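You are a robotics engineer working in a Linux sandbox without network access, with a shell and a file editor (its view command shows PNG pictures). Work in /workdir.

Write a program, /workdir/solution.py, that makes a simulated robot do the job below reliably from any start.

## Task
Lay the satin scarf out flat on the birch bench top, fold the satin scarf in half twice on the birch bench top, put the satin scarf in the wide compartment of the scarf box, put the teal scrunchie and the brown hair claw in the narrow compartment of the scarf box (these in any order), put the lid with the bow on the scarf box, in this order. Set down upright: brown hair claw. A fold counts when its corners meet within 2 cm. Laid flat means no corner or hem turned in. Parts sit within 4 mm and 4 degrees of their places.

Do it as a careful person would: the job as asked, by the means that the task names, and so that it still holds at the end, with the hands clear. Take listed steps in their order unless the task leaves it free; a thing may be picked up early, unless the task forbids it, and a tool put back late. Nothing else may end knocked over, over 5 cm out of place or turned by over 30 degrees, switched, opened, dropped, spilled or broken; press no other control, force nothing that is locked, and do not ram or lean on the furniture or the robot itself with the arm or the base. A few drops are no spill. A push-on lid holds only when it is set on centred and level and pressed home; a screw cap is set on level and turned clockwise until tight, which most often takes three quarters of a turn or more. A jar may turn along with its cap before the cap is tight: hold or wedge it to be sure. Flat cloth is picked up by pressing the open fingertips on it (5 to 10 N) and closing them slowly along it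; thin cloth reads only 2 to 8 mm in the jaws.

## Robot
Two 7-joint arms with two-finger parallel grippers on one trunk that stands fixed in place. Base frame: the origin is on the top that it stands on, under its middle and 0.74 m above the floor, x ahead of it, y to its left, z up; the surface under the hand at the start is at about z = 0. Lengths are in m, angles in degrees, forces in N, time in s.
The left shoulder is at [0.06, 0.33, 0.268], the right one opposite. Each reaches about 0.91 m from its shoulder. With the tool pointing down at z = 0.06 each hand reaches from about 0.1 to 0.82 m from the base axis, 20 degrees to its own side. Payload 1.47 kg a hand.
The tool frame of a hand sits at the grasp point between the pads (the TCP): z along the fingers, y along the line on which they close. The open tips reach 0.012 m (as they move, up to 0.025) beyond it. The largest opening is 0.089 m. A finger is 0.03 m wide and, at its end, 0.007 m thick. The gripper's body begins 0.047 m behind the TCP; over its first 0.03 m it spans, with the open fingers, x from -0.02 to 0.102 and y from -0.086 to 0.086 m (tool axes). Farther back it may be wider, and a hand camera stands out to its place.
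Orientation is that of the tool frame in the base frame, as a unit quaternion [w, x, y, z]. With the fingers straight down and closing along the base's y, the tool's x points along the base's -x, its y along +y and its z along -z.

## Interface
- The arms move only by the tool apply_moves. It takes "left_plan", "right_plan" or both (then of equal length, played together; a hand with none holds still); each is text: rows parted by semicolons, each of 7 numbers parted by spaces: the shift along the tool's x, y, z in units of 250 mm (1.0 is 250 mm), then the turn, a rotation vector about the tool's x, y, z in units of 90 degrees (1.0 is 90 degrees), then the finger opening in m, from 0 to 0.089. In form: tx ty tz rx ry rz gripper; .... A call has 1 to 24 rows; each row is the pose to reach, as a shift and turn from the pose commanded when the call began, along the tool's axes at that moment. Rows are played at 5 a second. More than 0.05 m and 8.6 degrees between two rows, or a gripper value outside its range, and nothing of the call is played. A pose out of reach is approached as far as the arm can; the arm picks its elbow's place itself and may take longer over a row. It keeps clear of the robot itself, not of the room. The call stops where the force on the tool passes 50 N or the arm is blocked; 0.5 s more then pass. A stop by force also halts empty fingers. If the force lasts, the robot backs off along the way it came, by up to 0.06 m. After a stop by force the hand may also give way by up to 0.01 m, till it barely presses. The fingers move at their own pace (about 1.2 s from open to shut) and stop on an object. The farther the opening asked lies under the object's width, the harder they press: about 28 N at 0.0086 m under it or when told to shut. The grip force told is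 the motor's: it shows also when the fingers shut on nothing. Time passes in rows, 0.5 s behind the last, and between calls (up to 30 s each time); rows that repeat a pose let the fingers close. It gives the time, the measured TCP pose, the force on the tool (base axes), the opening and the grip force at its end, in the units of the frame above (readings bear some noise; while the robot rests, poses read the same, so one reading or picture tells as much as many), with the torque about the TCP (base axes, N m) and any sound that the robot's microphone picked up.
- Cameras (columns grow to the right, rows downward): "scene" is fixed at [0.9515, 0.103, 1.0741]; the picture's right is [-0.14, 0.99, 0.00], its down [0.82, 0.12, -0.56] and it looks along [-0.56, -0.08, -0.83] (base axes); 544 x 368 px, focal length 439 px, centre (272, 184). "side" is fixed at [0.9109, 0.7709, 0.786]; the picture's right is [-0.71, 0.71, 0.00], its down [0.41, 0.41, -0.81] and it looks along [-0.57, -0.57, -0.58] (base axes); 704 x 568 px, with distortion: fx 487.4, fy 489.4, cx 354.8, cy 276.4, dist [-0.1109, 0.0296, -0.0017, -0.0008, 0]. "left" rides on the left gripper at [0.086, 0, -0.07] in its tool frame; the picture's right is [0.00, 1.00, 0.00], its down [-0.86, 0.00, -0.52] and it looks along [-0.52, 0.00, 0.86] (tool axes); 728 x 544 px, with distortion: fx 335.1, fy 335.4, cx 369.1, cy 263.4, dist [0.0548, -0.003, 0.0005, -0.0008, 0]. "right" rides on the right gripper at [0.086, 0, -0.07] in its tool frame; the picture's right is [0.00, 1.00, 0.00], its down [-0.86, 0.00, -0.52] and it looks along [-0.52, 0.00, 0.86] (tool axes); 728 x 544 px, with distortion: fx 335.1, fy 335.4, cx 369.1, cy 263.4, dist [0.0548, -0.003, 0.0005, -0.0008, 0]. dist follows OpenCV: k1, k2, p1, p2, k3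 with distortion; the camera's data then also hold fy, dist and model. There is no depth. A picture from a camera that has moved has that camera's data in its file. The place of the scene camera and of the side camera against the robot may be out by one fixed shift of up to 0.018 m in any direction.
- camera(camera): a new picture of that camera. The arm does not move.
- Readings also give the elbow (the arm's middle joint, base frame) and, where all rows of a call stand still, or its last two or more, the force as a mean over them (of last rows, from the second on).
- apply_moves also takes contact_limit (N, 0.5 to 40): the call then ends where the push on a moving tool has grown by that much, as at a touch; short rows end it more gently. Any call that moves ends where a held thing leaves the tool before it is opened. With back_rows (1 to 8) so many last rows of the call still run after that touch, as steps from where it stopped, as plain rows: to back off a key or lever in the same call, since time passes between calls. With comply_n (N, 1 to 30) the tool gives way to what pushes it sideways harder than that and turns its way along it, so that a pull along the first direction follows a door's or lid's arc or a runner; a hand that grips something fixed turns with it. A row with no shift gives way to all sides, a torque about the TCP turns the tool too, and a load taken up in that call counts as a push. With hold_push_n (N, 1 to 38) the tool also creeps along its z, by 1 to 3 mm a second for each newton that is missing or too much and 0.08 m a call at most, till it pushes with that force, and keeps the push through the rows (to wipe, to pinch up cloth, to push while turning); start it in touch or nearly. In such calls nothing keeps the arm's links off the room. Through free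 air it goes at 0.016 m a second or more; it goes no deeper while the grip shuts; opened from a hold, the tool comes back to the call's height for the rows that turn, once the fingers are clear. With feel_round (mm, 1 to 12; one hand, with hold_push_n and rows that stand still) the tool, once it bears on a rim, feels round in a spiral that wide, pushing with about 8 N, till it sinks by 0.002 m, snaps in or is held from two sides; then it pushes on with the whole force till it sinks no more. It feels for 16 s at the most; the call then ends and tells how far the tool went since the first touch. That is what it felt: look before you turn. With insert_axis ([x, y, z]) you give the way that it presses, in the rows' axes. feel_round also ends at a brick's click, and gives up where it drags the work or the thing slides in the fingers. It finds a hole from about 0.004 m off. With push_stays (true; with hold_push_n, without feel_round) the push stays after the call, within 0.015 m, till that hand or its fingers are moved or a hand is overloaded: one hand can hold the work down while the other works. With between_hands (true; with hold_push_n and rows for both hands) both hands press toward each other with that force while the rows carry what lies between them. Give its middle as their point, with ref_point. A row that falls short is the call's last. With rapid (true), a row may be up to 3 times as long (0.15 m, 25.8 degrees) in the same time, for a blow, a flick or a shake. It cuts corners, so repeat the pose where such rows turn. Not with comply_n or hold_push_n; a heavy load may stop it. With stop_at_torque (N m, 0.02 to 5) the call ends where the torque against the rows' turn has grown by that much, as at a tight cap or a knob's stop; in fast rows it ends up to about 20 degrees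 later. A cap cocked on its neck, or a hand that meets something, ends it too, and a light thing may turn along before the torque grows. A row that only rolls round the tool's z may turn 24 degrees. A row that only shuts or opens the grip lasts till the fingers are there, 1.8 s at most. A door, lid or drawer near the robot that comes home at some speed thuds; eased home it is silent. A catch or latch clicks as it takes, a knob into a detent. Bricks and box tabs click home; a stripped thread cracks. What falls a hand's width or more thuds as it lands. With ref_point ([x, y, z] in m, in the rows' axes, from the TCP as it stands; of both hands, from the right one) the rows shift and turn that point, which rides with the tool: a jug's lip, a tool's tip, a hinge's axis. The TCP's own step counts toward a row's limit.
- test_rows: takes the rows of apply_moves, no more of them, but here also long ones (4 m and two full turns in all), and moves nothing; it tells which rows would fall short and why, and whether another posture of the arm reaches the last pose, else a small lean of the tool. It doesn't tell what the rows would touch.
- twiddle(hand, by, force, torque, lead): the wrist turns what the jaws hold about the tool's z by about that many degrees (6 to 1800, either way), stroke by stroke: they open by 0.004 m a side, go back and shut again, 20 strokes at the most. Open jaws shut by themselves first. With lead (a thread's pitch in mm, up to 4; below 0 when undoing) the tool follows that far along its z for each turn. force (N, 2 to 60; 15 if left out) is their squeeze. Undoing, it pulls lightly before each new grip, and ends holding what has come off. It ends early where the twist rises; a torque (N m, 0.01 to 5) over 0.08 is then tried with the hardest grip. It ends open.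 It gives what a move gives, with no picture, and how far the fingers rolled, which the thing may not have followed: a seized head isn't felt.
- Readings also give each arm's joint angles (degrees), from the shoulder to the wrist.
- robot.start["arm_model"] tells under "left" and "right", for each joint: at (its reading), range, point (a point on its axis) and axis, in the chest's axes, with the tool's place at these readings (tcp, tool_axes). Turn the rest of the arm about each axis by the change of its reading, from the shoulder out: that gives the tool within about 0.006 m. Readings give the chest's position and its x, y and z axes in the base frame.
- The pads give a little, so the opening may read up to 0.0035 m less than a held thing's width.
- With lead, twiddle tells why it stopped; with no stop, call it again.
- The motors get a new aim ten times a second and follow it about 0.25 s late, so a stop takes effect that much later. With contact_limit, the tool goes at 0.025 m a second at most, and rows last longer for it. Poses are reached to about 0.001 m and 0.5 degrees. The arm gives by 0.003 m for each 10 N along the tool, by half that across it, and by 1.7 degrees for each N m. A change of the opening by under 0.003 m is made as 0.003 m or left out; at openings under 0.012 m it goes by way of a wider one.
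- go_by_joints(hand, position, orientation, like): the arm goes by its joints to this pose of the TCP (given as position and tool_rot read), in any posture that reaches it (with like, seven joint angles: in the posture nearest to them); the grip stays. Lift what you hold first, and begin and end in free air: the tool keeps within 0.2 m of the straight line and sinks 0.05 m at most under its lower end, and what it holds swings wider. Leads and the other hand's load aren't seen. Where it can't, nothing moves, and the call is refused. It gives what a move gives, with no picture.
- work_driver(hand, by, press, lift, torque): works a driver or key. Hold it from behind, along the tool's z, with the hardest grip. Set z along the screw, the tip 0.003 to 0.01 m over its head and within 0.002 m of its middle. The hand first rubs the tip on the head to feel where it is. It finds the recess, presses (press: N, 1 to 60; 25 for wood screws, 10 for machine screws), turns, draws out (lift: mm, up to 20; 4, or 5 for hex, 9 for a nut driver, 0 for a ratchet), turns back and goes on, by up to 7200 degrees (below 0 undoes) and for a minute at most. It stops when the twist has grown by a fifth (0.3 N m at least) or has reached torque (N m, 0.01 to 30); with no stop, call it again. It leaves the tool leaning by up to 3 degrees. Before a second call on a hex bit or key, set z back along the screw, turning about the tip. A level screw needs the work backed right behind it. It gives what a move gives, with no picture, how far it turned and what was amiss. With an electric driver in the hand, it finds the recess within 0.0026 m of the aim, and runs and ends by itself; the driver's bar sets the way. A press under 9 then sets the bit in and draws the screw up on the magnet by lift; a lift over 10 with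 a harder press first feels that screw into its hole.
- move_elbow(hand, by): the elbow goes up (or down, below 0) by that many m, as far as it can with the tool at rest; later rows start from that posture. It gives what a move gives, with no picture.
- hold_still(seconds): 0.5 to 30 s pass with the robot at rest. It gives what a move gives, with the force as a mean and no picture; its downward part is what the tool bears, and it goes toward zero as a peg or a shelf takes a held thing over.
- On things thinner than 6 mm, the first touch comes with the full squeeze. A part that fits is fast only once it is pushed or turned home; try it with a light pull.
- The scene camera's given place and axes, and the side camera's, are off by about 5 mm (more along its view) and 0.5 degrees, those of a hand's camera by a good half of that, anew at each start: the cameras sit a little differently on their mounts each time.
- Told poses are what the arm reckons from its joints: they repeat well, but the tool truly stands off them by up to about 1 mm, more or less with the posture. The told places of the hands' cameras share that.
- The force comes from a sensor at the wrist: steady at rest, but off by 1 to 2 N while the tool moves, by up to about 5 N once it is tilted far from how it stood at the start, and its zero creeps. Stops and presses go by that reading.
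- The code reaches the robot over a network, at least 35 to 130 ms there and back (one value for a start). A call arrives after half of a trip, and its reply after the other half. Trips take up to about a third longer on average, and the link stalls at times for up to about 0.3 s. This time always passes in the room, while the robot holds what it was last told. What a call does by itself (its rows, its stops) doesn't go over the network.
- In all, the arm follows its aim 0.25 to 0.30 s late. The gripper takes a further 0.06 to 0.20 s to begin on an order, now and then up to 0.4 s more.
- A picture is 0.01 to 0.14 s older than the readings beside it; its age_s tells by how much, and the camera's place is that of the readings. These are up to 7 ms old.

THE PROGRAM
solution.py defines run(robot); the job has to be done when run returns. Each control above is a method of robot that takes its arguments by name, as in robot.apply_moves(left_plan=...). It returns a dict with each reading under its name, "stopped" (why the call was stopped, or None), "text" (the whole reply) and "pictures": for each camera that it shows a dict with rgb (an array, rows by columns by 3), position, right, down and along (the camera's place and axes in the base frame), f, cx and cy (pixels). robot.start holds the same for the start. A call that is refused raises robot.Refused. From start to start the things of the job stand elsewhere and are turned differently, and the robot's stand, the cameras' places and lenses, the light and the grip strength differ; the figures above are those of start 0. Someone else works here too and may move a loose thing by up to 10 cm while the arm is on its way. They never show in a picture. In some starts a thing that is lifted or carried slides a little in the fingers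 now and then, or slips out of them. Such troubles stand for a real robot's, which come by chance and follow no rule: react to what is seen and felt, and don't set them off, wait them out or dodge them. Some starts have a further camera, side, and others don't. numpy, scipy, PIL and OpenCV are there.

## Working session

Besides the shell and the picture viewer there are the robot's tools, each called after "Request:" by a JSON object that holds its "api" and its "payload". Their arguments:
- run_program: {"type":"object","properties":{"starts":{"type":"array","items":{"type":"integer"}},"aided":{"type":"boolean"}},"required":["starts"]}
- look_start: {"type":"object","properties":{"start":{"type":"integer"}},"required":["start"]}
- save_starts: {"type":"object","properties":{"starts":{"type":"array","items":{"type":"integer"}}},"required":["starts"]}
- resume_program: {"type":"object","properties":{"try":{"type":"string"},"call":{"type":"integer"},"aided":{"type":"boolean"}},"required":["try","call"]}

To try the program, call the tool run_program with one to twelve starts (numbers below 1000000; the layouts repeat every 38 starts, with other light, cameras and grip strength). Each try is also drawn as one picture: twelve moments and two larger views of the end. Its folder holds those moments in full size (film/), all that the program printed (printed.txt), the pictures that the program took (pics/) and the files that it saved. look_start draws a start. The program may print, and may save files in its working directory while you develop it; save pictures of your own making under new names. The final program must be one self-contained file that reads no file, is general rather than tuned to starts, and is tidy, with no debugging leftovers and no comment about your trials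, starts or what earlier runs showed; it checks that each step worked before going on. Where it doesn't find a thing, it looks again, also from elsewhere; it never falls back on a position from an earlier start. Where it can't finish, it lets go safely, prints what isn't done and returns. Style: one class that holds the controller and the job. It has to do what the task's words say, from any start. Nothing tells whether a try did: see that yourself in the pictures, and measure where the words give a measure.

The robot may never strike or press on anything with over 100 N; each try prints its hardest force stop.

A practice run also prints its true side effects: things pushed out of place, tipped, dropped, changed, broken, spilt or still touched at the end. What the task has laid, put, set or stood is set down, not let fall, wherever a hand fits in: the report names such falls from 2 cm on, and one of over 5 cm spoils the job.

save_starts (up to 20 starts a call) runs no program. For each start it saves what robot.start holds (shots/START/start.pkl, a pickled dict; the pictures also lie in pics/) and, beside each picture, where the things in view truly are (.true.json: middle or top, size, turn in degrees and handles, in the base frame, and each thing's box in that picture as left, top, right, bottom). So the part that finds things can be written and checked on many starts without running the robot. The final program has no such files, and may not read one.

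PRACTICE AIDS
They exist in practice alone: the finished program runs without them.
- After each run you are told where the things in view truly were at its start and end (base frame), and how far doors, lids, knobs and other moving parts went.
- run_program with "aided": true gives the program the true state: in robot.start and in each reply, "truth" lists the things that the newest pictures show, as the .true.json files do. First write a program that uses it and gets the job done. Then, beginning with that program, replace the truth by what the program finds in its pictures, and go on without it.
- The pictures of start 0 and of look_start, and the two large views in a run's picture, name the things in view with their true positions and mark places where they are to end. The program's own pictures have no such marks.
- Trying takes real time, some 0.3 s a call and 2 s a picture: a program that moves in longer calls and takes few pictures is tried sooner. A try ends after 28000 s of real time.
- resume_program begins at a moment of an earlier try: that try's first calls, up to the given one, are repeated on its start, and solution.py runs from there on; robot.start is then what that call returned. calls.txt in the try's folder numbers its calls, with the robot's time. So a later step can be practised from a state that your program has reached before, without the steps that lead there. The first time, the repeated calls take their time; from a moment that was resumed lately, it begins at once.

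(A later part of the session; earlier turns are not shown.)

View /workdir/dev/m.png

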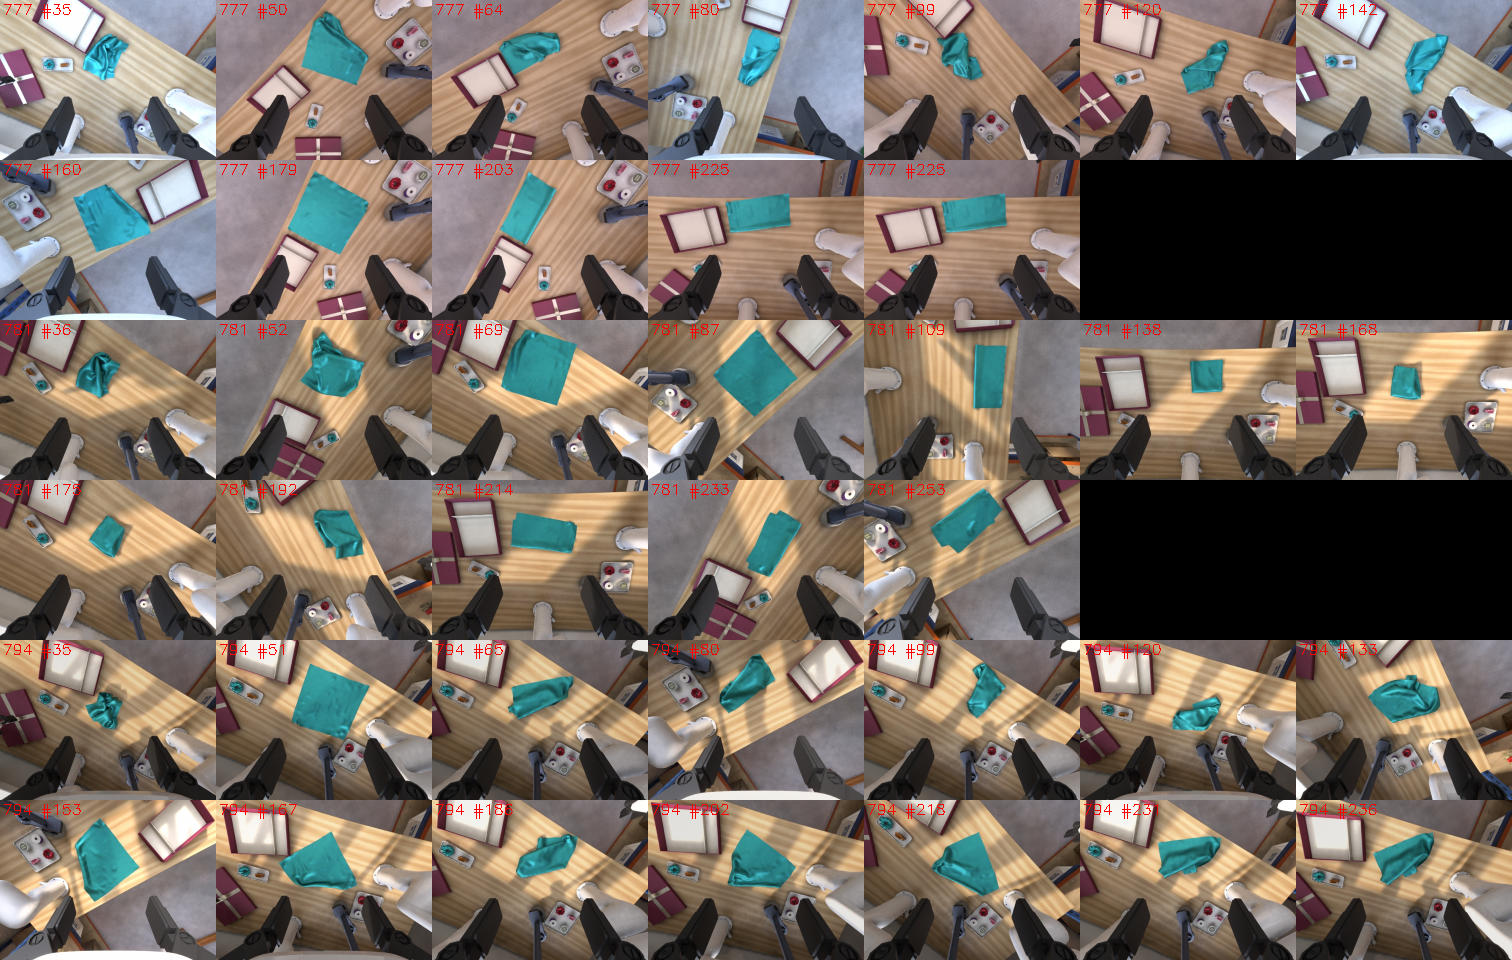

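```bash
cd /workdir/dev; cat mk.sh; cat ed.py; wc -l src/*; cat src/a_head.py; cat src/g_fold.py
```

```text
#!/bin/bash
# mk.sh experiment.py : dev build;  mk.sh : final build
cd /workdir
if [ -z "$1" ]; then cat dev/src/*.py > solution.py; else cat dev/src/*.py dev/wrap.py dev/$1 > solution.py; fi
cat dev/src/*.py > dev/job.py; python3 -m py_compile solution.py && rm -rf __pycache__; date
def sub(p,a,b):
    s=open('/workdir/dev/src/'+p.split('.')[0]+'.py').read();assert s.count(a)==1,(p,a,s.count(a));open('/workdir/dev/src/'+p.split('.')[0]+'.py','w').write(s.replace(a,b))
def put(p,name,text):
    "replace a method"
    import re
    s=open('/workdir/dev/src/'+p.split('.')[0]+'.py').read();m=re.search(r'(    @staticmethod\n)?    def %s\(.*?(?=\n    def |\n    @|\n    # ----|\n\ndef |\Z)'%name,s,re.S)
    open('/workdir/dev/src/'+p.split('.')[0]+'.py','w').write(s[:m.start()]+(text.strip('\n')+'\n'+('\n' if m.end()==len(s) else '')+s[m.end():] if text else s[m.end()+1:]))
  155 src/a_head.py
  229 src/b_arm.py
  100 src/c_see.py
  223 src/d_things.py
   76 src/e_scarf.py
  251 src/f_cloth.py
  188 src/g_fold.py
  197 src/h_job.py
 1419 total
"""Spread a scarf, fold it twice, box it with a scrunchie and a hair claw, and put the lid on.

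A hand pose is six numbers: the place of the shut fingertips, the heading of the tool's x axis (the side of
its camera) in degrees, and the level vector, in degrees, by which the wrist leans from over the tips.
"""
import itertools
from collections import namedtuple

import cv2
import numpy as np
from scipy import ndimage
from scipy.optimize import least_squares
from scipy.spatial.transform import Rotation

HANDS = ("left", "right")
SIDE = {"left": 1, "right": -1}
OTHER = {"left": "right", "right": "left"}

# The robot
OPEN = 0.088
TIP = 0.026
TIP_HALF_WIDTH = 0.012
CAMERA = np.array([0.086, 0.0, -0.07 - TIP])
SIGHT = np.array([-0.342, 0.0, 0.94])
UPPER_ARM, FOREARM, FOREARM_KINK, WRIST_OFFSET, WRIST_TO_TIP = 0.2977, 0.3512, 12.75, 0.076, 0.273
HAND_BALLS = np.array([
    [0, 0, -0.025, 0.022], [0, 0.04, -0.09, 0.028], [0, -0.04, -0.09, 0.028], [0, 0.02, -0.14, 0.04],
    [0, -0.02, -0.14, 0.04], [0, 0, -0.2, 0.052], [0, 0, -0.27, 0.052], [0.086, 0, -0.105, 0.026],
    [0.055, 0, -0.14, 0.02], [-0.048, 0, -0.16, 0.028]])
REST_JOINTS = [-25, -15, 0, 138, 0, 56]
GIVE = 0.0003
CLEAR_HEIGHT = 0.085
MAX_STRAIN = 6.0
PATIENCE = 850

# The things
SCARF = 0.35
BITE = 0.036
GRIP_DEPTH = 0.036
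PINCH_PUSH = 7
PLOUGH_PUSH = 10
PLOUGH_LEAN = {1: 1.5, 2: 2.5, 4: 0.5}
PLOUGH_DEPTH = {1: 0.034, 2: 0.04, 4: 0.028}
FOLD_INSET = 0.019
FOLD_ARC = [(0, 0), (0.1, 0.15), (0.5, 0.565), (0.58, 0.505), (0.75, 0.32), (0.92, 0.12)]
PAY_OUT_OPENING = 0.028
CREASE_LIFT = 0.04
SCOOP_OPENING = 0.065
SCOOP_DEPTH = 0.036
SCOOP_HANG = 0.13
SCOOP_ASIDE = 0.018
JAMMED = 0.006
SIZE = {"box": np.array([0.290, 0.216, 0.042]), "lid": np.array([0.2245, 0.2985, 0.0175])}
WALL, FLOOR, BEVEL, DIVIDER, RIBBON, SKIRT = 0.0033, 0.004, 0.001, 0.0695, 0.023, 0.014
WIDE_MIDDLE, NARROW_MIDDLE = -0.037, 0.106
JAWS_FOR = {"lid": 0.05, "claw": 0.05, "scrunchie": 0.085}
GRIP_HEIGHT = {"lid": 0.02, "claw": 0.005, "scrunchie": 0.005}

# The bench and its map
BENCH_DEPTH = 0.835
CELL = 0.005
MAP = np.moveaxis(np.mgrid[-0.2:1.0:CELL, -0.9:0.95:CELL], 0, -1)

# How hanging cloth is laid: where the grips end, the way they go, by how much the cloth is turned on the way,
# how far it hangs, how high it is carried, how high the surface lies, how the hands lean at the end,
# and how far the cloth is dragged so that its hems trail.
Lay = namedtuple("Lay", "end ahead turn hang top floor lean drag", defaults=[0.0, 0.0, 0.03])


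class Unfinished(Exception):
    """A step of the job could not be done."""


def unit(v):
    v = np.asarray(v, float)
    return v / np.maximum(np.linalg.norm(v, axis=-1, keepdims=True), 1e-9)


def length(v):
    return np.linalg.norm(v, axis=-1)


def dot(a, b):
    return np.sum(a * b, axis=-1)


def cross(a, b):
    return a[..., 0] * b[..., 1] - a[..., 1] * b[..., 0]


def heading(v):
    v = np.asarray(v)
    return np.degrees(np.arctan2(v[..., 1], v[..., 0]))


def way(angle):
    return np.stack([np.cos(np.radians(angle)), np.sin(np.radians(angle))], axis=-1)


def leftward(v):
    return np.stack([-v[..., 1], v[..., 0]], axis=-1)


def wrap(angle, period=360):
    return (angle + period / 2) % period - period / 2


def over(value, limit):
    return np.maximum(value - limit, 0)


def pose(xy, z, yaw, lean=(0, 0)):
    return np.array([xy[0], xy[1], z, yaw, lean[0], lean[1]], float)


def shifted(hand_pose, xy=(0, 0), z=0.0):
    return hand_pose + pose(xy, z, 0)


def tip_reach(opening):
    """The fingers swing on an arc: how far their tips stand out at an opening."""
    return np.sqrt(0.055**2 - (opening / 2 - 0.009) ** 2)


def oblong(middles, turn, size):
    """Places spread over oblongs of a size."""
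    own = np.mgrid[-0.5:0.5:7j, -0.5:0.5:7j].reshape(2, -1).T * size
    return np.asarray(middles)[..., None, :] + own @ way([turn, turn + 90])


def outside(places, middle, turn, size):
    """How far places lie outside an oblong."""
    return (np.abs((places - middle) @ way([turn, turn + 90]).T) - np.divide(size, 2)).max(axis=-1)


class ScarfJob:
    """The controller of both arms, and the job."""

    def __init__(self, robot):
        self.robot = robot
        self.state = robot.start
        chest = np.array(self.state["chest position"])
        self.shoulder = {h: chest + self.state["arm_model"][h]["point"][0] for h in HANDS}
        self.aim = {h: self.measured(h) for h in HANDS}
        self.opening = {h: OPEN for h in HANDS}
        self.mount = {name: np.zeros(6) for name in HANDS + ("scene",)}
        self.chance = np.random.default_rng(0)
        self.unrest = 0.0
        self.places = {}
        self.front_edge = None
        self.clearance = None
        self.work_place = self.scarf_place = np.array([0.4, 0.0])
        self.work_turn = 0.0
        self.fold_ways = []

    # ---- Folding. Both hands plough up one edge at its ends and bring it over to the opposite edge.

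    def fold_paths(self, near, far, layers):
        """The strain and the paths, by hand, that bring two corners onto two others and pay the hem out."""
        ahead, depth, plans = unit(np.sum(far - near, axis=0)), PLOUGH_DEPTH[layers], []
        low = 0.004 + 0.003 * layers
        for hands in (HANDS, HANDS[::-1]):
            choices = {}
            for hand, corner, goal, other in zip(hands, near, far, near[::-1]):
                span = goal - corner - (2 * depth - 0.006) * ahead
                arc = [pose(share * span, rise * length(span), 0, share**2 * 10 * ahead) for share, rise in FOLD_ARC]
                arc += [pose(span, low, 0, 10 * ahead), pose(span + (depth + 0.008) * ahead, low + 0.002, 0)]
                grips = self.pinch_poses(corner + depth * ahead + FOLD_INSET * unit(other - corner), ahead, 0.15)
                choices[hand] = [(cost, grip + arc) for cost, grip in grips]
            plans.append(self.easiest(choices))
        return min(plans, key=lambda plan: plan[0])

    def plan_fold(self, corners, earlier_ways):
        """The cost of the best fold with what follows it, its paths, and the corners that move and that stay."""
        plans = []
        for ring in (np.roll(corners, -edge, axis=0) for edge in range(4)):
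            near, far = ring[:2], ring[:1:-1]
            crease = (near + far) / 2
            if length(far - near).min() > 0.75 * SCARF:
                ahead = unit(np.sum(far - near, axis=0))
                cost, paths = self.fold_paths(near, far, len(earlier_ways) + 1)
                cost += 400 * over(0.012, self.room(ring, ["box"]).min()) + 40 * over(0.09, self.behind_edge(far).min())
                if earlier_ways:
                    cost += self.plan_boxing(crease.mean(axis=0), ahead, earlier_ways[0])[0]
                else:
                    cost += self.plan_fold(np.vstack([crease, ring[2:]]), [heading(ahead)])[0]
                plans.append((cost, paths, near, far))
        return min(plans, key=lambda plan: plan[0], default=(np.inf, None, None, None))

    def hem_offset(self, picture, place, outward, z=0.002):
        """The shift outward from a place to where the cloth truly ends."""
        steps = np.arange(-0.022, 0.03, 0.0005)
        places = place + np.linspace(-0.007, 0.007, 7)[:, None, None] * leftward(outward) + steps[:, None] * outward
        teal = self.sampled(picture, self.teal(picture), places, z)[0] > 0.5
        return outward * np.median([steps[line].max() for line in teal if line[:5].any() and not line[-1]] or 0)

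    def corner_offsets(self, hands, corners, outward, inset):
        """How far the two corners of an edge lie from where they were thought to be, as the hands over them see it."""
        offsets = []
        for hand, corner, sideways in zip(hands, corners, unit(corners - corners[::-1])):
            picture = self.picture(hand)
            offset = self.hem_offset(picture, corner - inset * sideways, outward)
            offsets.append(offset + self.hem_offset(picture, corner + offset - 0.017 * outward, sideways))
        return np.array(offsets)

    def cloth_lies_at(self, hand, place):
        picture = self.picture(hand)
        return self.sampled(picture, self.teal(picture), oblong([place], 0, 0.012), 0.002)[0].mean() > 0.4

    def plough(self, poses, inward, layers):
        """Pinch up all layers of an edge, with the outer finger starting on the bare bench."""
        leaning = {hand: poses[hand] + pose((0, 0), 0, 0, -PLOUGH_LEAN[layers] * inward) for hand in poses}
        return self.pinch(leaning, PLOUGH_DEPTH[layers] + 0.011, sweep=inward, push=PLOUGH_PUSH) == list(poses)

    def fold_over(self, corners, layers):
        """One go at a fold. The hems are measured anew before the pinch and at the top of the arc."""
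        def follow(first, last, **options):
            return self.move({hand: path[first:last] for hand, path in paths.items()}, **options)

        def moved(offsets):
            return {hand: shifted(path, offset) for (hand, path), offset in zip(paths.items(), offsets)}

        _, paths, near, far = self.plan_fold(corners, self.fold_ways[:layers - 1])
        if paths is None:
            raise Unfinished("the scarf has no edge to fold over")
        ahead = unit(np.sum(far - near, axis=0))
        self.go_over({hand: path[0] for hand, path in paths.items()})
        at_start = self.corner_offsets(paths, near, -ahead, FOLD_INSET)
        if length(at_start).max() > 0.02:
            return
        paths = moved(at_start)
        if not (self.plough({hand: path[0] for hand, path in paths.items()}, ahead, layers)
                and max(map(self.gap, HANDS)) < JAMMED and follow(1, 2, step=0.02)
                and not any(self.cloth_lies_at(hand, path[0, :2] - 0.018 * ahead) for hand, path in paths.items())
                and follow(2, 3, step=0.025) and len(self.holding(HANDS)) == 2):
            done = length(paths["left"][:, :3] - self.aim["left"][:3]).argmin()
            self.move({hand: shifted(path[done::-1], -0.006 * ahead, 0.008) for hand, path in paths.items()}, step=0.025)
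            self.pay_out({hand: shifted(self.aim[hand], -(PLOUGH_DEPTH[layers] + 0.008) * ahead) for hand in paths})
            return
        change = np.clip(self.corner_offsets(paths, far, ahead, 0.045), -0.012, 0.012) - at_start
        paths = moved(np.outer(change @ ahead, ahead) + change.mean(axis=0) @ leftward(ahead) * leftward(ahead))
        follow(3, -2, step=0.02)
        follow(-2, -1, step=0.012, contact_limit=10)
        self.pay_out({hand: path[-1] for hand, path in paths.items()})
        self.fold_ways[layers - 1:] = [heading(ahead)]

    def pay_out(self, ends):
        """Open the jaws and draw them on, so that the rear finger lays the gathered edge flat."""
        self.set_jaws(ends, PAY_OUT_OPENING / 2)
        self.move(ends, step=0.008, openings={hand: PAY_OUT_OPENING for hand in ends})
        self.move({hand: shifted(self.aim[hand], z=0.04) for hand in ends}, step=0.02)

    def fold(self, outline, layers):
        """Fold the scarf in half; gives its new outline."""
        for _ in range(3):
            self.fold_over(self.corners_of(outline), layers)
            outline = self.look_at_scarf()[0]
            if self.is_folded(outline, layers):
                return outline
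            if not (self.lies_flat(outline) if layers == 1 else self.is_folded(outline, 1)):
                break
        raise Unfinished("the corners of a fold do not meet")

    def is_folded(self, outline, times):
        """Whether the outline is the oblong of a scarf folded so many times."""
        corners = self.corners_of(outline)
        excess = np.sort(length(corners - np.roll(corners, 1, axis=0))) - SCARF / np.array([2, 2, times, times])
        share = self.area(outline) * 2**times / SCARF**2
        return abs(share - 1) < 0.03 + 0.03 * times and -0.022 < excess.min() < excess.max() < 0.014

    # ---- The folded scarf goes into the box, hanging from the middle of its last crease.

    def plan_boxing(self, crease, inward, first_way):
        """The cost, the paths of the scoop and the lay that bring the folded scarf into the box."""
        closed_end = -np.sign(cross(inward, way(first_way))) * leftward(inward)
        strain, paths = self.plan_scoop(crease - SCOOP_ASIDE * closed_end, inward, closed_end)
        grip, plans = paths["left"][-1], []
        for ahead in way(self.places["box"][3] + np.arange(0, 360, 90)):
            turn = wrap(heading(-ahead) - heading(inward))
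            end = self.in_box(WIDE_MIDDLE) + (SCOOP_HANG - SCARF / 4) * ahead - SCOOP_ASIDE * way(heading(closed_end) + turn)
            lay = Lay(end, ahead, turn, SCOOP_HANG, 0.22, FLOOR + 0.005, 20)
            carrying = self.strain({"left": self.carry_path("left", grip, grip[:2], lay)[2:]})
            plans.append((strain + carrying + 0.003 * abs(turn), paths, lay))
        return min(plans, key=lambda plan: plan[0])

    def plan_scoop(self, crease, inward, closed_end):
        """The strain and the paths by which the right hand raises a crease and the left slides a finger under it."""
        raises, scoops = [], []
        for aside in (0.06 + SCOOP_ASIDE, SCOOP_ASIDE - 0.07):
            for cost, grip in self.pinch_poses(crease + aside * closed_end + PLOUGH_DEPTH[4] * inward, inward):
                raises.append((cost + 3 * (aside < 0), [grip] + [shifted(grip, -0.015 * inward, CREASE_LIFT)] * 3))
        for lean in (45, 35, 25):
            stages = np.array([[-0.03, 0.05], [-0.02, 0.004], [0.016, 0.004]]) + SCOOP_OPENING / 2 * way(lean)
            scoops.append((0.1 * (45 - lean), [pose(crease + x * inward, z, heading(leftward(inward)), -lean * inward)
                                               for x, z in [*stages, (SCOOP_DEPTH, 0.024)]]))
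        return self.easiest({"left": scoops, "right": raises})

    def scoop(self, paths, inward):
        """Take all four layers of the crease flat between the left hand's pads. True if it holds them."""
        under, (low, high) = paths["left"], paths["right"][:2]
        self.go_over({"left": under[0], "right": low})
        held = False
        if self.plough({"right": low}, inward, 4):
            by_its_tip = self.gap("right") > JAMMED
            self.move({"left": under[0], "right": high if by_its_tip else 0.4 * low + 0.6 * high}, step=0.015,
                      openings={"left": SCOOP_OPENING})
            if self.move({"left": under[1:3]}, step=0.012, contact_limit=10):
                self.play({"left": np.linspace(*under[2:], 8)}, {"left": np.linspace(SCOOP_OPENING, 0, 8)})
                self.set_jaws(["left"], 0.0)
            for _ in range(2):
                if JAMMED < self.gap("left") < 0.02:
                    self.slide_jaws(["left"], np.array([0.02, 0.02, 0, 0, 0]), twist=4)
            held = 0.0022 < self.gap("left") < JAMMED
            if not held:
                self.set_jaws(["left"], SCOOP_OPENING / 2)
                self.move({"left": under[2::-1]}, step=0.015)
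                self.move({"right": shifted(low, z=0.008)}, step=0.015)
        self.set_jaws(["right"], 0.03)
        away = unit(self.aim["right"][:2] - self.aim["left"][:2])
        self.move({"right": shifted(self.aim["right"], 0.03 * away, 0.045)})
        self.play({"right": self.route("right", self.rest_pose("right"))}, rapid=True)
        return held

    def lift_into_box(self, outline):
        corners = self.corners_of(outline)
        sides = np.roll(corners, -1, axis=0) - corners
        edge = np.argmax(leftward(sides) @ way(self.fold_ways[1]))
        inward = leftward(unit(sides[edge]))
        _, paths, lay = self.plan_boxing(corners[edge] + sides[edge] / 2, inward, self.fold_ways[0])
        if self.scoop(paths, inward):
            self.carry({"left": paths["left"][-1]}, lay, opening=0.024)

    def box_scarf(self):
        outline = self.fold(self.fold(self.lay_flat(), 1), 2)
        for _ in range(3):
            self.lift_into_box(outline)
            outline = self.look_at_scarf()[0]
            if not self.is_folded(outline, 2):
                break
            if outside(outline, self.in_box(WIDE_MIDDLE), self.places["box"][3], (0.21, 0.21)).max() < 0.008:
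                return
        raise Unfinished("the scarf does not lie folded in the wide compartment")
```

```bash
cd /workdir/dev; cat src/f_cloth.py; cat src/h_job.py
```

```text
    # ---- Handling cloth. A grip is a place and the way along the jaws that points into the cloth.

    @staticmethod
    def pinch_poses(place, inward, lean_cost=0.06):
        """Poses, with their costs, that pinch at a place; the hand may lean about the line of its jaws."""
        ridge = leftward(inward)
        return [(lean_cost * abs(lean), pose(place - np.sign(lean) * 0.6 * TIP_HALF_WIDTH * ridge,
                                             TIP_HALF_WIDTH * np.sin(np.radians(abs(lean))), heading(ridge), lean * ridge))
                for lean in (0, 9, -9, 18, -18)]

    def go_over(self, poses):
        self.travel({hand: shifted(poses[hand], z=CLEAR_HEIGHT) for hand in poses}, BITE)

    def press_down(self, poses, push):
        """Set the fingertips on a surface with a given force."""
        self.move({hand: shifted(poses[hand], z=0.015) for hand in poses})
        unloaded = {hand: self.force(hand)[2] for hand in poses}
        self.move({hand: shifted(poses[hand], z=-GIVE * push) for hand in poses}, step=0.005, contact_limit=push + 4)
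        for _ in range(3):
            deeper = {hand: min(GIVE * (push + unloaded[hand] - self.force(hand)[2]),
                                self.aim[hand][2] - poses[hand][2] + GIVE * push + 0.003) for hand in poses}
            if max(map(abs, deeper.values())) < 2 * GIVE:
                break
            self.move({hand: shifted(self.aim[hand], z=-deeper[hand]) for hand in poses})

    def pinch(self, poses, bite, tries=1, sweep=np.zeros(2), push=PINCH_PUSH):
        """Pinch up cloth at the given poses; gives the hands that hold some.

        With a sweep, one finger stays put and pins the cloth while the other goes that way and ploughs it up.
        """
        starts = {hand: shifted(poses[hand], -sweep * bite / 2) for hand in poses}
        self.move({hand: shifted(starts[hand], z=0.05) for hand in poses}, openings={hand: bite for hand in poses}, rest=1)
        empty = list(poses)
        for attempt in range(tries):
            if attempt:
                bite += 0.016
                self.set_jaws(empty, bite)
            self.press_down({hand: shifted(starts[hand], z=tip_reach(bite) - tip_reach(0)) for hand in empty}, push)
            self.slide_jaws(empty, np.r_[np.arange(bite - 0.004, 0.01, -0.004), 0, 0], sweep)
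            jammed = [hand for hand in empty if self.gap(hand) > JAMMED]
            if jammed:
                self.slide_jaws(jammed, np.array([0.02, 0.02, 0, 0, 0]), twist=4)
            self.move({hand: shifted(self.aim[hand], z=0.014) for hand in empty}, step=0.007)
            empty = [hand for hand in poses if not self.holding([hand])]
            if not empty:
                break
        return self.holding(poses)

    def slide_jaws(self, hands, openings, sweep=np.zeros(2), twist=0.6):
        """Take the jaws through openings while their tips stay on the surface, working them to and fro a little."""
        first = self.opening[hands[0]]
        rises = tip_reach(np.maximum(openings, 0.018)) - tip_reach(max(first, 0.018)) - 0.0003
        steps = np.array([pose(sweep * (first - opening) / 2, rise, twist * (-1) ** row * (row < len(openings) - 2))
                          for row, (opening, rise) in enumerate(zip(openings, rises))])
        if not self.play({hand: self.aim[hand] + steps for hand in hands}, {hand: openings for hand in hands}):
            self.set_jaws(hands, openings[-1])

    def holding(self, hands):
        return [hand for hand in hands if 0.0009 < self.gap(hand) < 0.02]

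    def let_go(self, outward, opening):
        """Open the jaws low over the cloth, giving the bite back outward, and rise."""
        steps = ((0.15, 0), (0.35, 0), (0.5, 0), (0.6, 0.005), (0.6, 0.02), (0.6, 0.05), (0.6, CLEAR_HEIGHT))
        rows = {hand: [shifted(self.aim[hand], share * out * opening, z) for share, z in steps]
                for hand, out in outward.items()}
        if not self.play(rows, {hand: opening for hand in outward}):
            self.set_jaws(outward, opening)

    def carry_path(self, hand, grip, middle, lay, stretch=1.0):
        """From a grip, up till the cloth hangs free, round to the start of the lay, and down so that it trails out."""
        hanging = np.r_[1 + 0.015 / lay.hang, 0.9, 0.72, 0.5, 0.045 / lay.hang, 0]
        behind = lay.hang * hanging + lay.drag * hanging**3
        lifted = np.linspace(middle, self.scarf_place, 3)
        middles = np.vstack([lifted[1:], np.linspace(lifted[-1], lay.end - behind[0] * lay.ahead, 5)[1:],
                             lay.end - behind[:, None] * lay.ahead])
        heights = np.r_[lay.top / 2, [lay.top] * 5, np.maximum(lay.hang * hanging, 0.007) + lay.floor]
        turns = lay.turn * np.r_[0, np.linspace(0, 1, 5), [1] * 6]
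        aside = stretch * length(grip[:2] - middle)
        outward = way(heading(grip[:2] - middle) + turns)
        places = middles + aside * outward
        leans = self.easy_lean(hand, places, heights) + outward * (aside > 0.02) * 380 * over(0.09, aside)
        leans[-2:] += lay.lean * lay.ahead
        return np.vstack([grip, shifted(grip, z=CLEAR_HEIGHT), np.c_[places, heights, grip[3] + turns, leans]])

    def plan_carry(self, grips, lays):
        """The cost, the grip poses by hand and the lay that are easiest, from a list of (cost, lay)."""
        middle = np.mean([grip[0] for grip in grips.values()], axis=0)
        best = (np.inf, None, None)
        for cost, lay in sorted(lays, key=lambda entry: entry[0]):
            if cost < best[0]:
                strain, paths = self.easiest({hand: [(extra, self.carry_path(hand, grip, middle, lay))
                                                     for extra, grip in self.pinch_poses(*grips[hand])] for hand in grips})
                if cost + strain < best[0]:
                    best = (cost + strain, {hand: path[0] for hand, path in paths.items()}, lay)
        return best

    def carry(self, poses, lay, stretch=0.98, taut=False, opening=BITE):
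        """Carry the pinched cloth, lay it down and let go. False if a hand lost it or fell short on the way."""
        middle = np.mean([grip[:2] for grip in poses.values()], axis=0)

        def follow(first, last, **options):
            paths = {hand: self.carry_path(hand, poses[hand], middle, lay, stretch)[first:last] for hand in poses}
            return self.holding(poses) == list(poses) and self.move(paths, **options)

        going = True
        if taut:
            going = follow(2, 4, step=0.04, rest=2)
            if going:
                stretch = self.pull_taut() / length(poses["left"][:2] - poses["right"][:2])
        if going and follow(4 if taut else 2, 8, step=0.04) and follow(8, -1) and self.holding(poses) == list(poses):
            follow(-1, None, contact_limit=10)
            self.let_go({hand: self.along_jaws(hand, lay.ahead) for hand in poses}, opening)
            self.scarf_place = lay.end - lay.ahead * (lay.hang / 2 - 0.015)
            self.fold_ways = [angle + lay.turn for angle in self.fold_ways]
            return True
        self.put_cloth_down()
        return False

    def pull_taut(self):
        """Part the hands till the hem between them is straight; gives a width at which it is just slack."""
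        def between():
            return self.aim["left"][:2] - self.aim["right"][:2]

        def tension():
            return (self.force("right") - self.force("left"))[:2] @ unit(between()) / 2

        for _ in range(2):
            room = SCARF - 0.06 - length(between())
            if tension() > 0.8 or room < 0.003 or len(self.holding(HANDS)) < 2:
                break
            self.move({hand: shifted(self.aim[hand], SIDE[hand] * unit(between()) * room / 2) for hand in HANDS},
                      step=0.003, contact_limit=1.5)
        return length(between()) - (0.004 + 0.0008 * tension()) * (tension() > 0.8)

    def diagonal_lays(self, inward):
        """The lays that trail the scarf from one corner across the work area."""
        lays = []
        for ahead in way(self.work_turn + np.arange(45, 360, 90)):
            turn = wrap(heading(-ahead) - heading(inward))
            lay = Lay(self.work_place + 0.2 * ahead, ahead, np.clip(turn, -90, 90), 0.36, 0.46)
            lays.append((0.004 * abs(turn), lay))
        return lays

    def put_cloth_down(self):
        """Lay down whatever cloth is still held, in the work area if the arms get there."""
        hands = self.holding(HANDS)
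        if len(hands) == 1 and self.aim[hands[0]][2] > 0.03:
            hand, other = hands[0], OTHER[hands[0]]
            away = unit(self.aim[other][:2] - self.aim[hand][:2])
            self.move({other: shifted(self.aim[other], 0.05 * away)}, openings={other: OPEN})
            self.play({other: self.route(other, self.rest_pose(other))}, rapid=True)
            self.scarf_place = self.aim[hand][:2]
            paths = [self.carry_path(hand, self.aim[hand], self.scarf_place, lay._replace(turn=0))[4:]
                     for _, lay in self.diagonal_lays(away)]
            self.move({hand: min(paths, key=lambda path: self.strain({hand: path}))})
        if hands and self.aim[hands[0]][2] > 0.03:
            shift = self.work_place - np.mean([self.aim[hand][:2] for hand in hands], axis=0)
            self.move({hand: shifted(self.aim[hand], shift, 0.02 - self.aim[hand][2]) for hand in hands})
        self.set_jaws(HANDS, 0.05)
        self.scarf_place = self.work_place

    # ---- Laying the scarf flat

    @staticmethod
    def pairs_of(tips, outline):
        """Pairs of tips, in anticlockwise order, with the doubt that they are the two ends of one hem."""
        pairs = []
        for one, other in itertools.permutations(tips, 2):
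            apart = length(one[2] - other[2])
            arc = np.roll(outline, -one[1], axis=0)[:(other[1] - one[1]) % len(outline)]
            if 0.13 < apart < SCARF + 0.02 and len(arc) < len(outline) / 2:
                bulge = over(cross(arc - one[2], unit(other[2] - one[2])), 0.008).mean()
                doubts = np.minimum(sorted([one[0], other[0]]), 2.5)
                pairs.append((doubts @ (1, 0.6) + 9 * over(SCARF - 0.015, apart) + bulge / 0.02, one, other))
        return sorted(pairs, key=lambda pair: pair[0])

    def room_to_pinch(self, place, inward):
        return self.room(place + np.c_[[0.015, 0.06]] * inward).min() > 0.013

    def plan_spread(self, tips):
        """Plan to hang the scarf from one tip, or two in anticlockwise order, and lay it out with the same face up."""
        grips = [(place + GRIP_DEPTH * inward, inward) for _, _, place, inward in tips]
        if len(tips) == 1:
            lays = self.diagonal_lays(grips[0][1])
        else:
            lays = []
            for ahead in way(self.work_turn + np.arange(0, 360, 90)):
                turn = wrap(heading(-ahead) - heading(leftward(grips[1][0] - grips[0][0])))
                lays.append((0.003 * abs(turn), Lay(self.work_place + 0.148 * ahead, ahead, turn, 0.325, 0.42)))
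        return min((self.plan_carry(dict(zip(hands, grips)), lays) for hands in (HANDS, HANDS[::-1])),
                   key=lambda plan: plan[0])

    def spread_once(self, outline, picture, unrest):
        tips = [tip for tip in self.tips_of(outline, picture) if self.room_to_pinch(tip[2], tip[3])][:9]
        choices = self.pairs_of(tips, outline)[:7] + [(6 + tip[0], tip) for tip in tips[:4]]
        choices = [(doubt + unrest * self.chance.random(), chosen) for doubt, *chosen in choices]
        best = (np.inf,)
        for doubt, chosen in sorted(choices, key=lambda choice: choice[0]):
            if doubt < best[0]:
                strain, poses, lay = self.plan_spread(chosen)
                if strain < MAX_STRAIN and doubt + strain / 4 < best[0]:
                    best = (doubt + strain / 4, chosen, poses, lay)
        if len(best) > 1:
            self.spread(*best[1:])
        return len(best) > 1

    def spread(self, tips, poses, lay):
        slack = len(tips) == 2 and length(tips[0][2] - tips[1][2]) < SCARF - 0.015
        self.go_over(poses)
        if self.pinch(poses, BITE + 0.006 * slack, 2) == list(poses):
            self.carry(poses, lay, taut=slack)
        else:
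            self.set_jaws(poses, BITE)

    def shake_out(self, outline):
        """Hang the scarf from a light pinch of its top layer, so that folds fall open, and trail it over the work area."""
        middle, plans = outline.mean(axis=0), []
        loose_side, self.fold_ways = way(self.fold_ways).sum(axis=0), []
        for place in self.chance.choice(outline, 30):
            inward = unit(middle - place)
            grip = (place + 0.045 * inward, inward)
            if abs(self.room(grip[0][None])[0]) > 0.03 and self.behind_edge(grip[0]) > 0.04:
                for hand in HANDS:
                    strain, poses, lay = self.plan_carry({hand: grip}, self.diagonal_lays(inward))
                    if strain < 2 * MAX_STRAIN:
                        plans.append((strain + self.chance.random() - 60 * (place - middle) @ loose_side, poses, lay))
        if not plans:
            raise Unfinished("the scarf is out of reach")
        _, poses, lay = min(plans, key=lambda plan: plan[0])
        self.go_over(poses)
        if self.pinch(poses, 0.03, 2, push=5):
            self.carry(poses, lay)

    def lay_flat(self):
        widest, fruitless = 0, 0
        for attempt in itertools.count():
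            outline, picture = self.look_at_scarf()
            if self.work_area_taken(picture):
                self.make_room()
                outline, picture = self.look_at_scarf()
            if self.lies_flat(outline) and self.plan_fold(self.corners_of(outline), [])[0] < 3.5 * MAX_STRAIN + attempt:
                return outline
            if attempt == 12 or self.state["time_s"] > PATIENCE:
                raise Unfinished("the scarf does not lie flat")
            area = self.area(outline)
            fruitless = fruitless + 1 if area < min(1.05 * widest, 0.65 * SCARF**2) else 0
            widest = max(widest, area)
            if self.fold_ways or fruitless == 2 or not self.spread_once(outline, picture, min(0.4 * over(attempt, 2), 1.5)):
                self.shake_out(outline)
                widest = 0

    # ---- Carrying the claw, the scrunchie and the lid

    def plan_bring(self, name, goal, height, hands=HANDS):
        """The strain, hand and path that grip a thing, carry it with its foot at a height and set it down at a pose."""
        thing, choices = self.places[name], []
        start = pose(*self.placed(thing, [0, 0, GRIP_HEIGHT[name]]), thing[3], thing[4:])
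        for start[3] in range(0, 180, 30) if name == "scrunchie" else [thing[3]]:
            path = np.zeros((7, 6))
            path[1:, :2] = np.linspace(start[:2], goal[:2], 5)[[0, 1, 2, 3, 4, 4]]
            path[2:5, 0] = np.maximum(path[2:5, 0], 0.34)
            path[1:, 2] = GRIP_HEIGHT[name] + np.r_[[height] * 5, goal[2]]
            path[1:, 3] = start[3] + wrap(goal[3] - start[3], 180) * np.array([0, 0, 0.5, 1, 1, 1])
            path[0], path[1, 4:] = start, start[4:]
            for lean in range(-30, 31, 10):
                leaning = np.c_[np.zeros((7, 4)), lean * way(path[:, 3])]
                choices.append((0.1 * abs(lean), shifted(path + leaning, z=TIP_HALF_WIDTH * np.sin(np.radians(abs(lean))))))
        strain, paths = min((self.easiest({hand: choices}) for hand in hands), key=lambda plan: plan[0])
        return strain, *next(iter(paths.items()))

    def bring(self, name, goal, height):
        """Take a located thing and carry it till it is over a pose. Gives the hand and its pose for setting it down."""
        seen = self.places[name]
        strain, hand, path = self.plan_bring(name, goal, height)
        if strain > 3 * MAX_STRAIN:
            raise Unfinished(f"the {name} is out of reach")
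        self.travel({hand: shifted(path[0], z=0.07)}, JAWS_FOR[name])
        now = self.spot(name, self.picture(hand))
        if now is None or length(now[:2] - seen[:2]) > 0.01:
            raise Unfinished(f"the {name} has moved")
        self.move({hand: shifted(path[0], z=0.032)})
        if not self.move({hand: path[0]}, step=0.005, contact_limit=8) and self.aim[hand][2] > path[0, 2] + 0.006:
            raise Unfinished(f"the fingers do not get down beside the {name}")
        self.set_jaws([hand], 0.0)
        carried = self.grips(hand, name) and self.move({hand: path[1:-1]})
        if not (carried and self.grips(hand, name)):
            if self.grips(hand, name):
                self.move({hand: path[1]})
                self.set_down(hand, name, path[0])
            raise Unfinished(f"the {name} did not come along")
        return hand, path[-1]

    def grips(self, hand, name):
        return 0.0009 < self.gap(hand) < 0.03 if name == "scrunchie" else 0.01 < self.gap(hand) < 0.035

    def set_down(self, hand, name, end):
        self.move({hand: shifted(end, z=min(0.015, self.aim[hand][2] - end[2]))})
        self.move({hand: shifted(end, z=-0.001)}, step=0.004, contact_limit=4)
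        self.set_jaws([hand], JAWS_FOR[name] - 0.01)
        self.move({hand: shifted(self.aim[hand], z=0.05)})

    def put_in_narrow(self, name, side):
        """Put the claw or the scrunchie in one half of the narrow compartment, unless it is there."""
        def there():
            return outside(self.locate(name)[:2], self.in_box(NARROW_MIDDLE), self.places["box"][3], (0.04, 0.18)) < 0

        self.locate("box")
        if not there():
            goal = pose(self.in_box(NARROW_MIDDLE, 0.046 * side), FLOOR + 0.001, self.places["box"][3])
            hand, end = self.bring(name, goal, SIZE["box"][2] + 0.012)
            self.set_down(hand, name, end)
            if not there():
                raise Unfinished(f"the {name} is not in the narrow compartment")

    # ---- The lid

    def choose_work_area(self):
        """The square of free bench, the lid aside, that suits both arms best."""
        middles, areas = np.mgrid[0.3:0.48:0.01, -0.26:0.16:0.01].reshape(2, -1).T, []
        for turn, margin in itertools.product(range(-45, 45, 15), (0.055, 0.035)):
            squares = oblong(middles, turn, (SCARF, SCARF))
            room = self.room(squares, ["box"]).min(axis=1)
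            aside = 0.02 * abs(turn) + 300 * (middles[:, 0] - 0.41) ** 2 + 100 * (middles[:, 1] + 0.03) ** 2
            best = np.argmin(4000 * over(margin, room) ** 2 + aside)
            areas.append((4000 * over(0.055, room[best]) ** 2 + aside[best], middles[best], turn, squares[best, [0, 42, 48, 6]]))
        areas = sorted(areas, key=lambda area: area[0])[:4]
        _, self.work_place, self.work_turn, _ = min(areas, key=lambda area: area[0] + self.plan_fold(area[3], [])[0] / 2)

    def work_area_taken(self, picture):
        maroon = self.sampled(picture, self.maroon(picture), MAP, 0.015)[0]
        return maroon[outside(MAP, self.work_place, self.work_turn, (SCARF, SCARF)) < 0.015].sum() > 20

    def move_lid(self, suits, height):
        """Set the lid down at the nearest free place that suits."""
        middles, choices = MAP[::4, ::4].reshape(-1, 2), []
        for turn in range(0, 180, 45):
            feet = oblong(middles, turn, SIZE["lid"][:2])
            room = self.room(feet, ["box"]).min(axis=1)
            to_bases = np.min([length(feet - base[:2]) for base in self.shoulder.values()], axis=0)
            cost = (length(middles - self.places["lid"][:2]) + 10 * over(0.05, room) + 100 * over(0.02, room)
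                    + 3 * over(0.42, to_bases[:, 24]) + 20 * over(0.3, to_bases[:, 24]))
            free = (room > 0.005) & (to_bases.min(axis=1) > 0.1) & suits(feet)
            choices += [(cost[i], pose(middles[i], 0, turn)) for i in np.flatnonzero(free)]
        for _, goal in sorted(choices, key=lambda choice: choice[0])[:400]:
            if self.plan_bring("lid", goal, height)[0] < MAX_STRAIN:
                hand, end = self.bring("lid", goal, height)
                self.set_down(hand, "lid", end)
                self.places["lid"] = goal
                return
        raise Unfinished("there is no free place for the lid")

    def make_room(self):
        def clear(feet, margin=0.06):
            return outside(feet, self.work_place, self.work_turn, (SCARF, SCARF)).min(axis=-1) > margin

        def lid_clear():
            lid = self.locate("lid")
            return clear(oblong(lid[:2], lid[3], SIZE["lid"][:2]), 0.04) and lid[2] < 0.006

        self.choose_work_area()
        if not lid_clear():
            self.move_lid(clear, 0.08)
            if not lid_clear():
                raise Unfinished("the lid is in the way")

    def seat_lid(self, hand, end):
        """Hook one corner of the lid over the box and draw it in, which squares the box with it; then lower the rest."""
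        box = self.places["box"]
        meant = pose(box[:2], SIZE["box"][2] - SKIRT + self.aim[hand][2] - end[2], box[3] + 90)
        held = self.exact_pose("lid", self.picture(hand), meant)
        if held is not None:
            end = end + meant - held
        axes = way(box[3] + np.array([0, 90]))
        axes *= np.where(axes @ self.front_edge[0] < 0, -1, 1)[:, None]
        corner, tilt = axes.sum(axis=0), np.degrees(0.013 / SIZE["box"][:2]) @ axes
        self.move({hand: end + pose(0.003 * corner, SKIRT + 0.02, 0, tilt)})
        steps = ((0.003, SKIRT + 0.003, 1), (-0.005, SKIRT + 0.003, 1), (-0.0035, SKIRT + 0.003, 1), (-0.0035, 0.004, 0))
        self.move({hand: [end + pose(out * corner, z, 0, share * tilt) for out, z, share in steps]}, step=0.003, contact_limit=7)
        self.set_down(hand, "lid", shifted(end, -0.0035 * corner, -0.002))
        self.places["lid"] = pose(box[:2], SIZE["box"][2] - SKIRT, box[3] + 90)

    def lid_is_on(self):
        lid, box = self.locate("lid"), self.places["box"]
        return length(lid[:2] - box[:2]) < 0.025 and abs(lid[2] + SKIRT - SIZE["box"][2]) < 0.004 and length(lid[4:]) < 1.2

    def put_lid_on(self):
        def lid_off_box():
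            lid, box = self.places["lid"], self.places["box"]
            return outside(oblong(lid[:2], lid[3], SIZE["lid"][:2]), box[:2], box[3], SIZE["box"][:2]).min() > 0

        def seat():
            return pose(self.places["box"][:2], SIZE["box"][2] - SKIRT, self.places["box"][3] + 90)

        if self.lid_is_on():
            return
        height = SIZE["box"][2] + 0.02
        if not lid_off_box() or self.plan_bring("lid", seat(), height)[0] > MAX_STRAIN / 2:
            self.move_lid(lambda feet: length(feet.mean(axis=1) - self.work_place) < 0.05, height)
        self.locate("box")
        self.locate("lid")
        self.seat_lid(*self.bring("lid", seat(), height))
        if not self.lid_is_on():
            raise Unfinished("the lid does not sit on the box")

    # ---- The job

    def release(self):
        """Set down whatever is held right where it is, open the hands and draw them back."""
        for hand in HANDS:
            if self.opening[hand] == 0 and self.gap(hand) > 0.0009:
                self.move({hand: shifted(self.aim[hand], z=0.01 - self.aim[hand][2])}, step=0.005, contact_limit=4)
        self.set_jaws(HANDS, 0.05)
        self.travel({})

    def attempt(self, step, *arguments):
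        """Do a step; gives what went wrong, or None."""
        try:
            step(*arguments)
        except (Unfinished, self.robot.Refused) as trouble:
            return str(trouble)
        return None

    def steps(self):
        return [("find the things", 2, self.survey),
                ("make room on the bench", 5, self.make_room),
                ("lay out, fold and box the scarf", 5, self.box_scarf),
                ("put the hair claw in the box", 6, self.put_in_narrow, "claw", 1),
                ("put the scrunchie in the box", 6, self.put_in_narrow, "scrunchie", -1),
                ("put the lid on", 7, self.put_lid_on)]

    def run(self):
        steps = self.steps()
        for number, (_, tries, *step) in enumerate(steps):
            for failures in range(tries):
                self.unrest = min(failures, 3)
                trouble = self.attempt(*step)
                if trouble is None:
                    break
                self.attempt(self.release)
            else:
                print(f"Not done ({trouble}):", "; ".join(later[0] for later in steps[number:]))
                return
        self.attempt(self.travel, {})
        print("Done: the folded scarf, the scrunchie and the hair claw are in the box, and the lid is on.")


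def run(robot):
    ScarfJob(robot).run()
```

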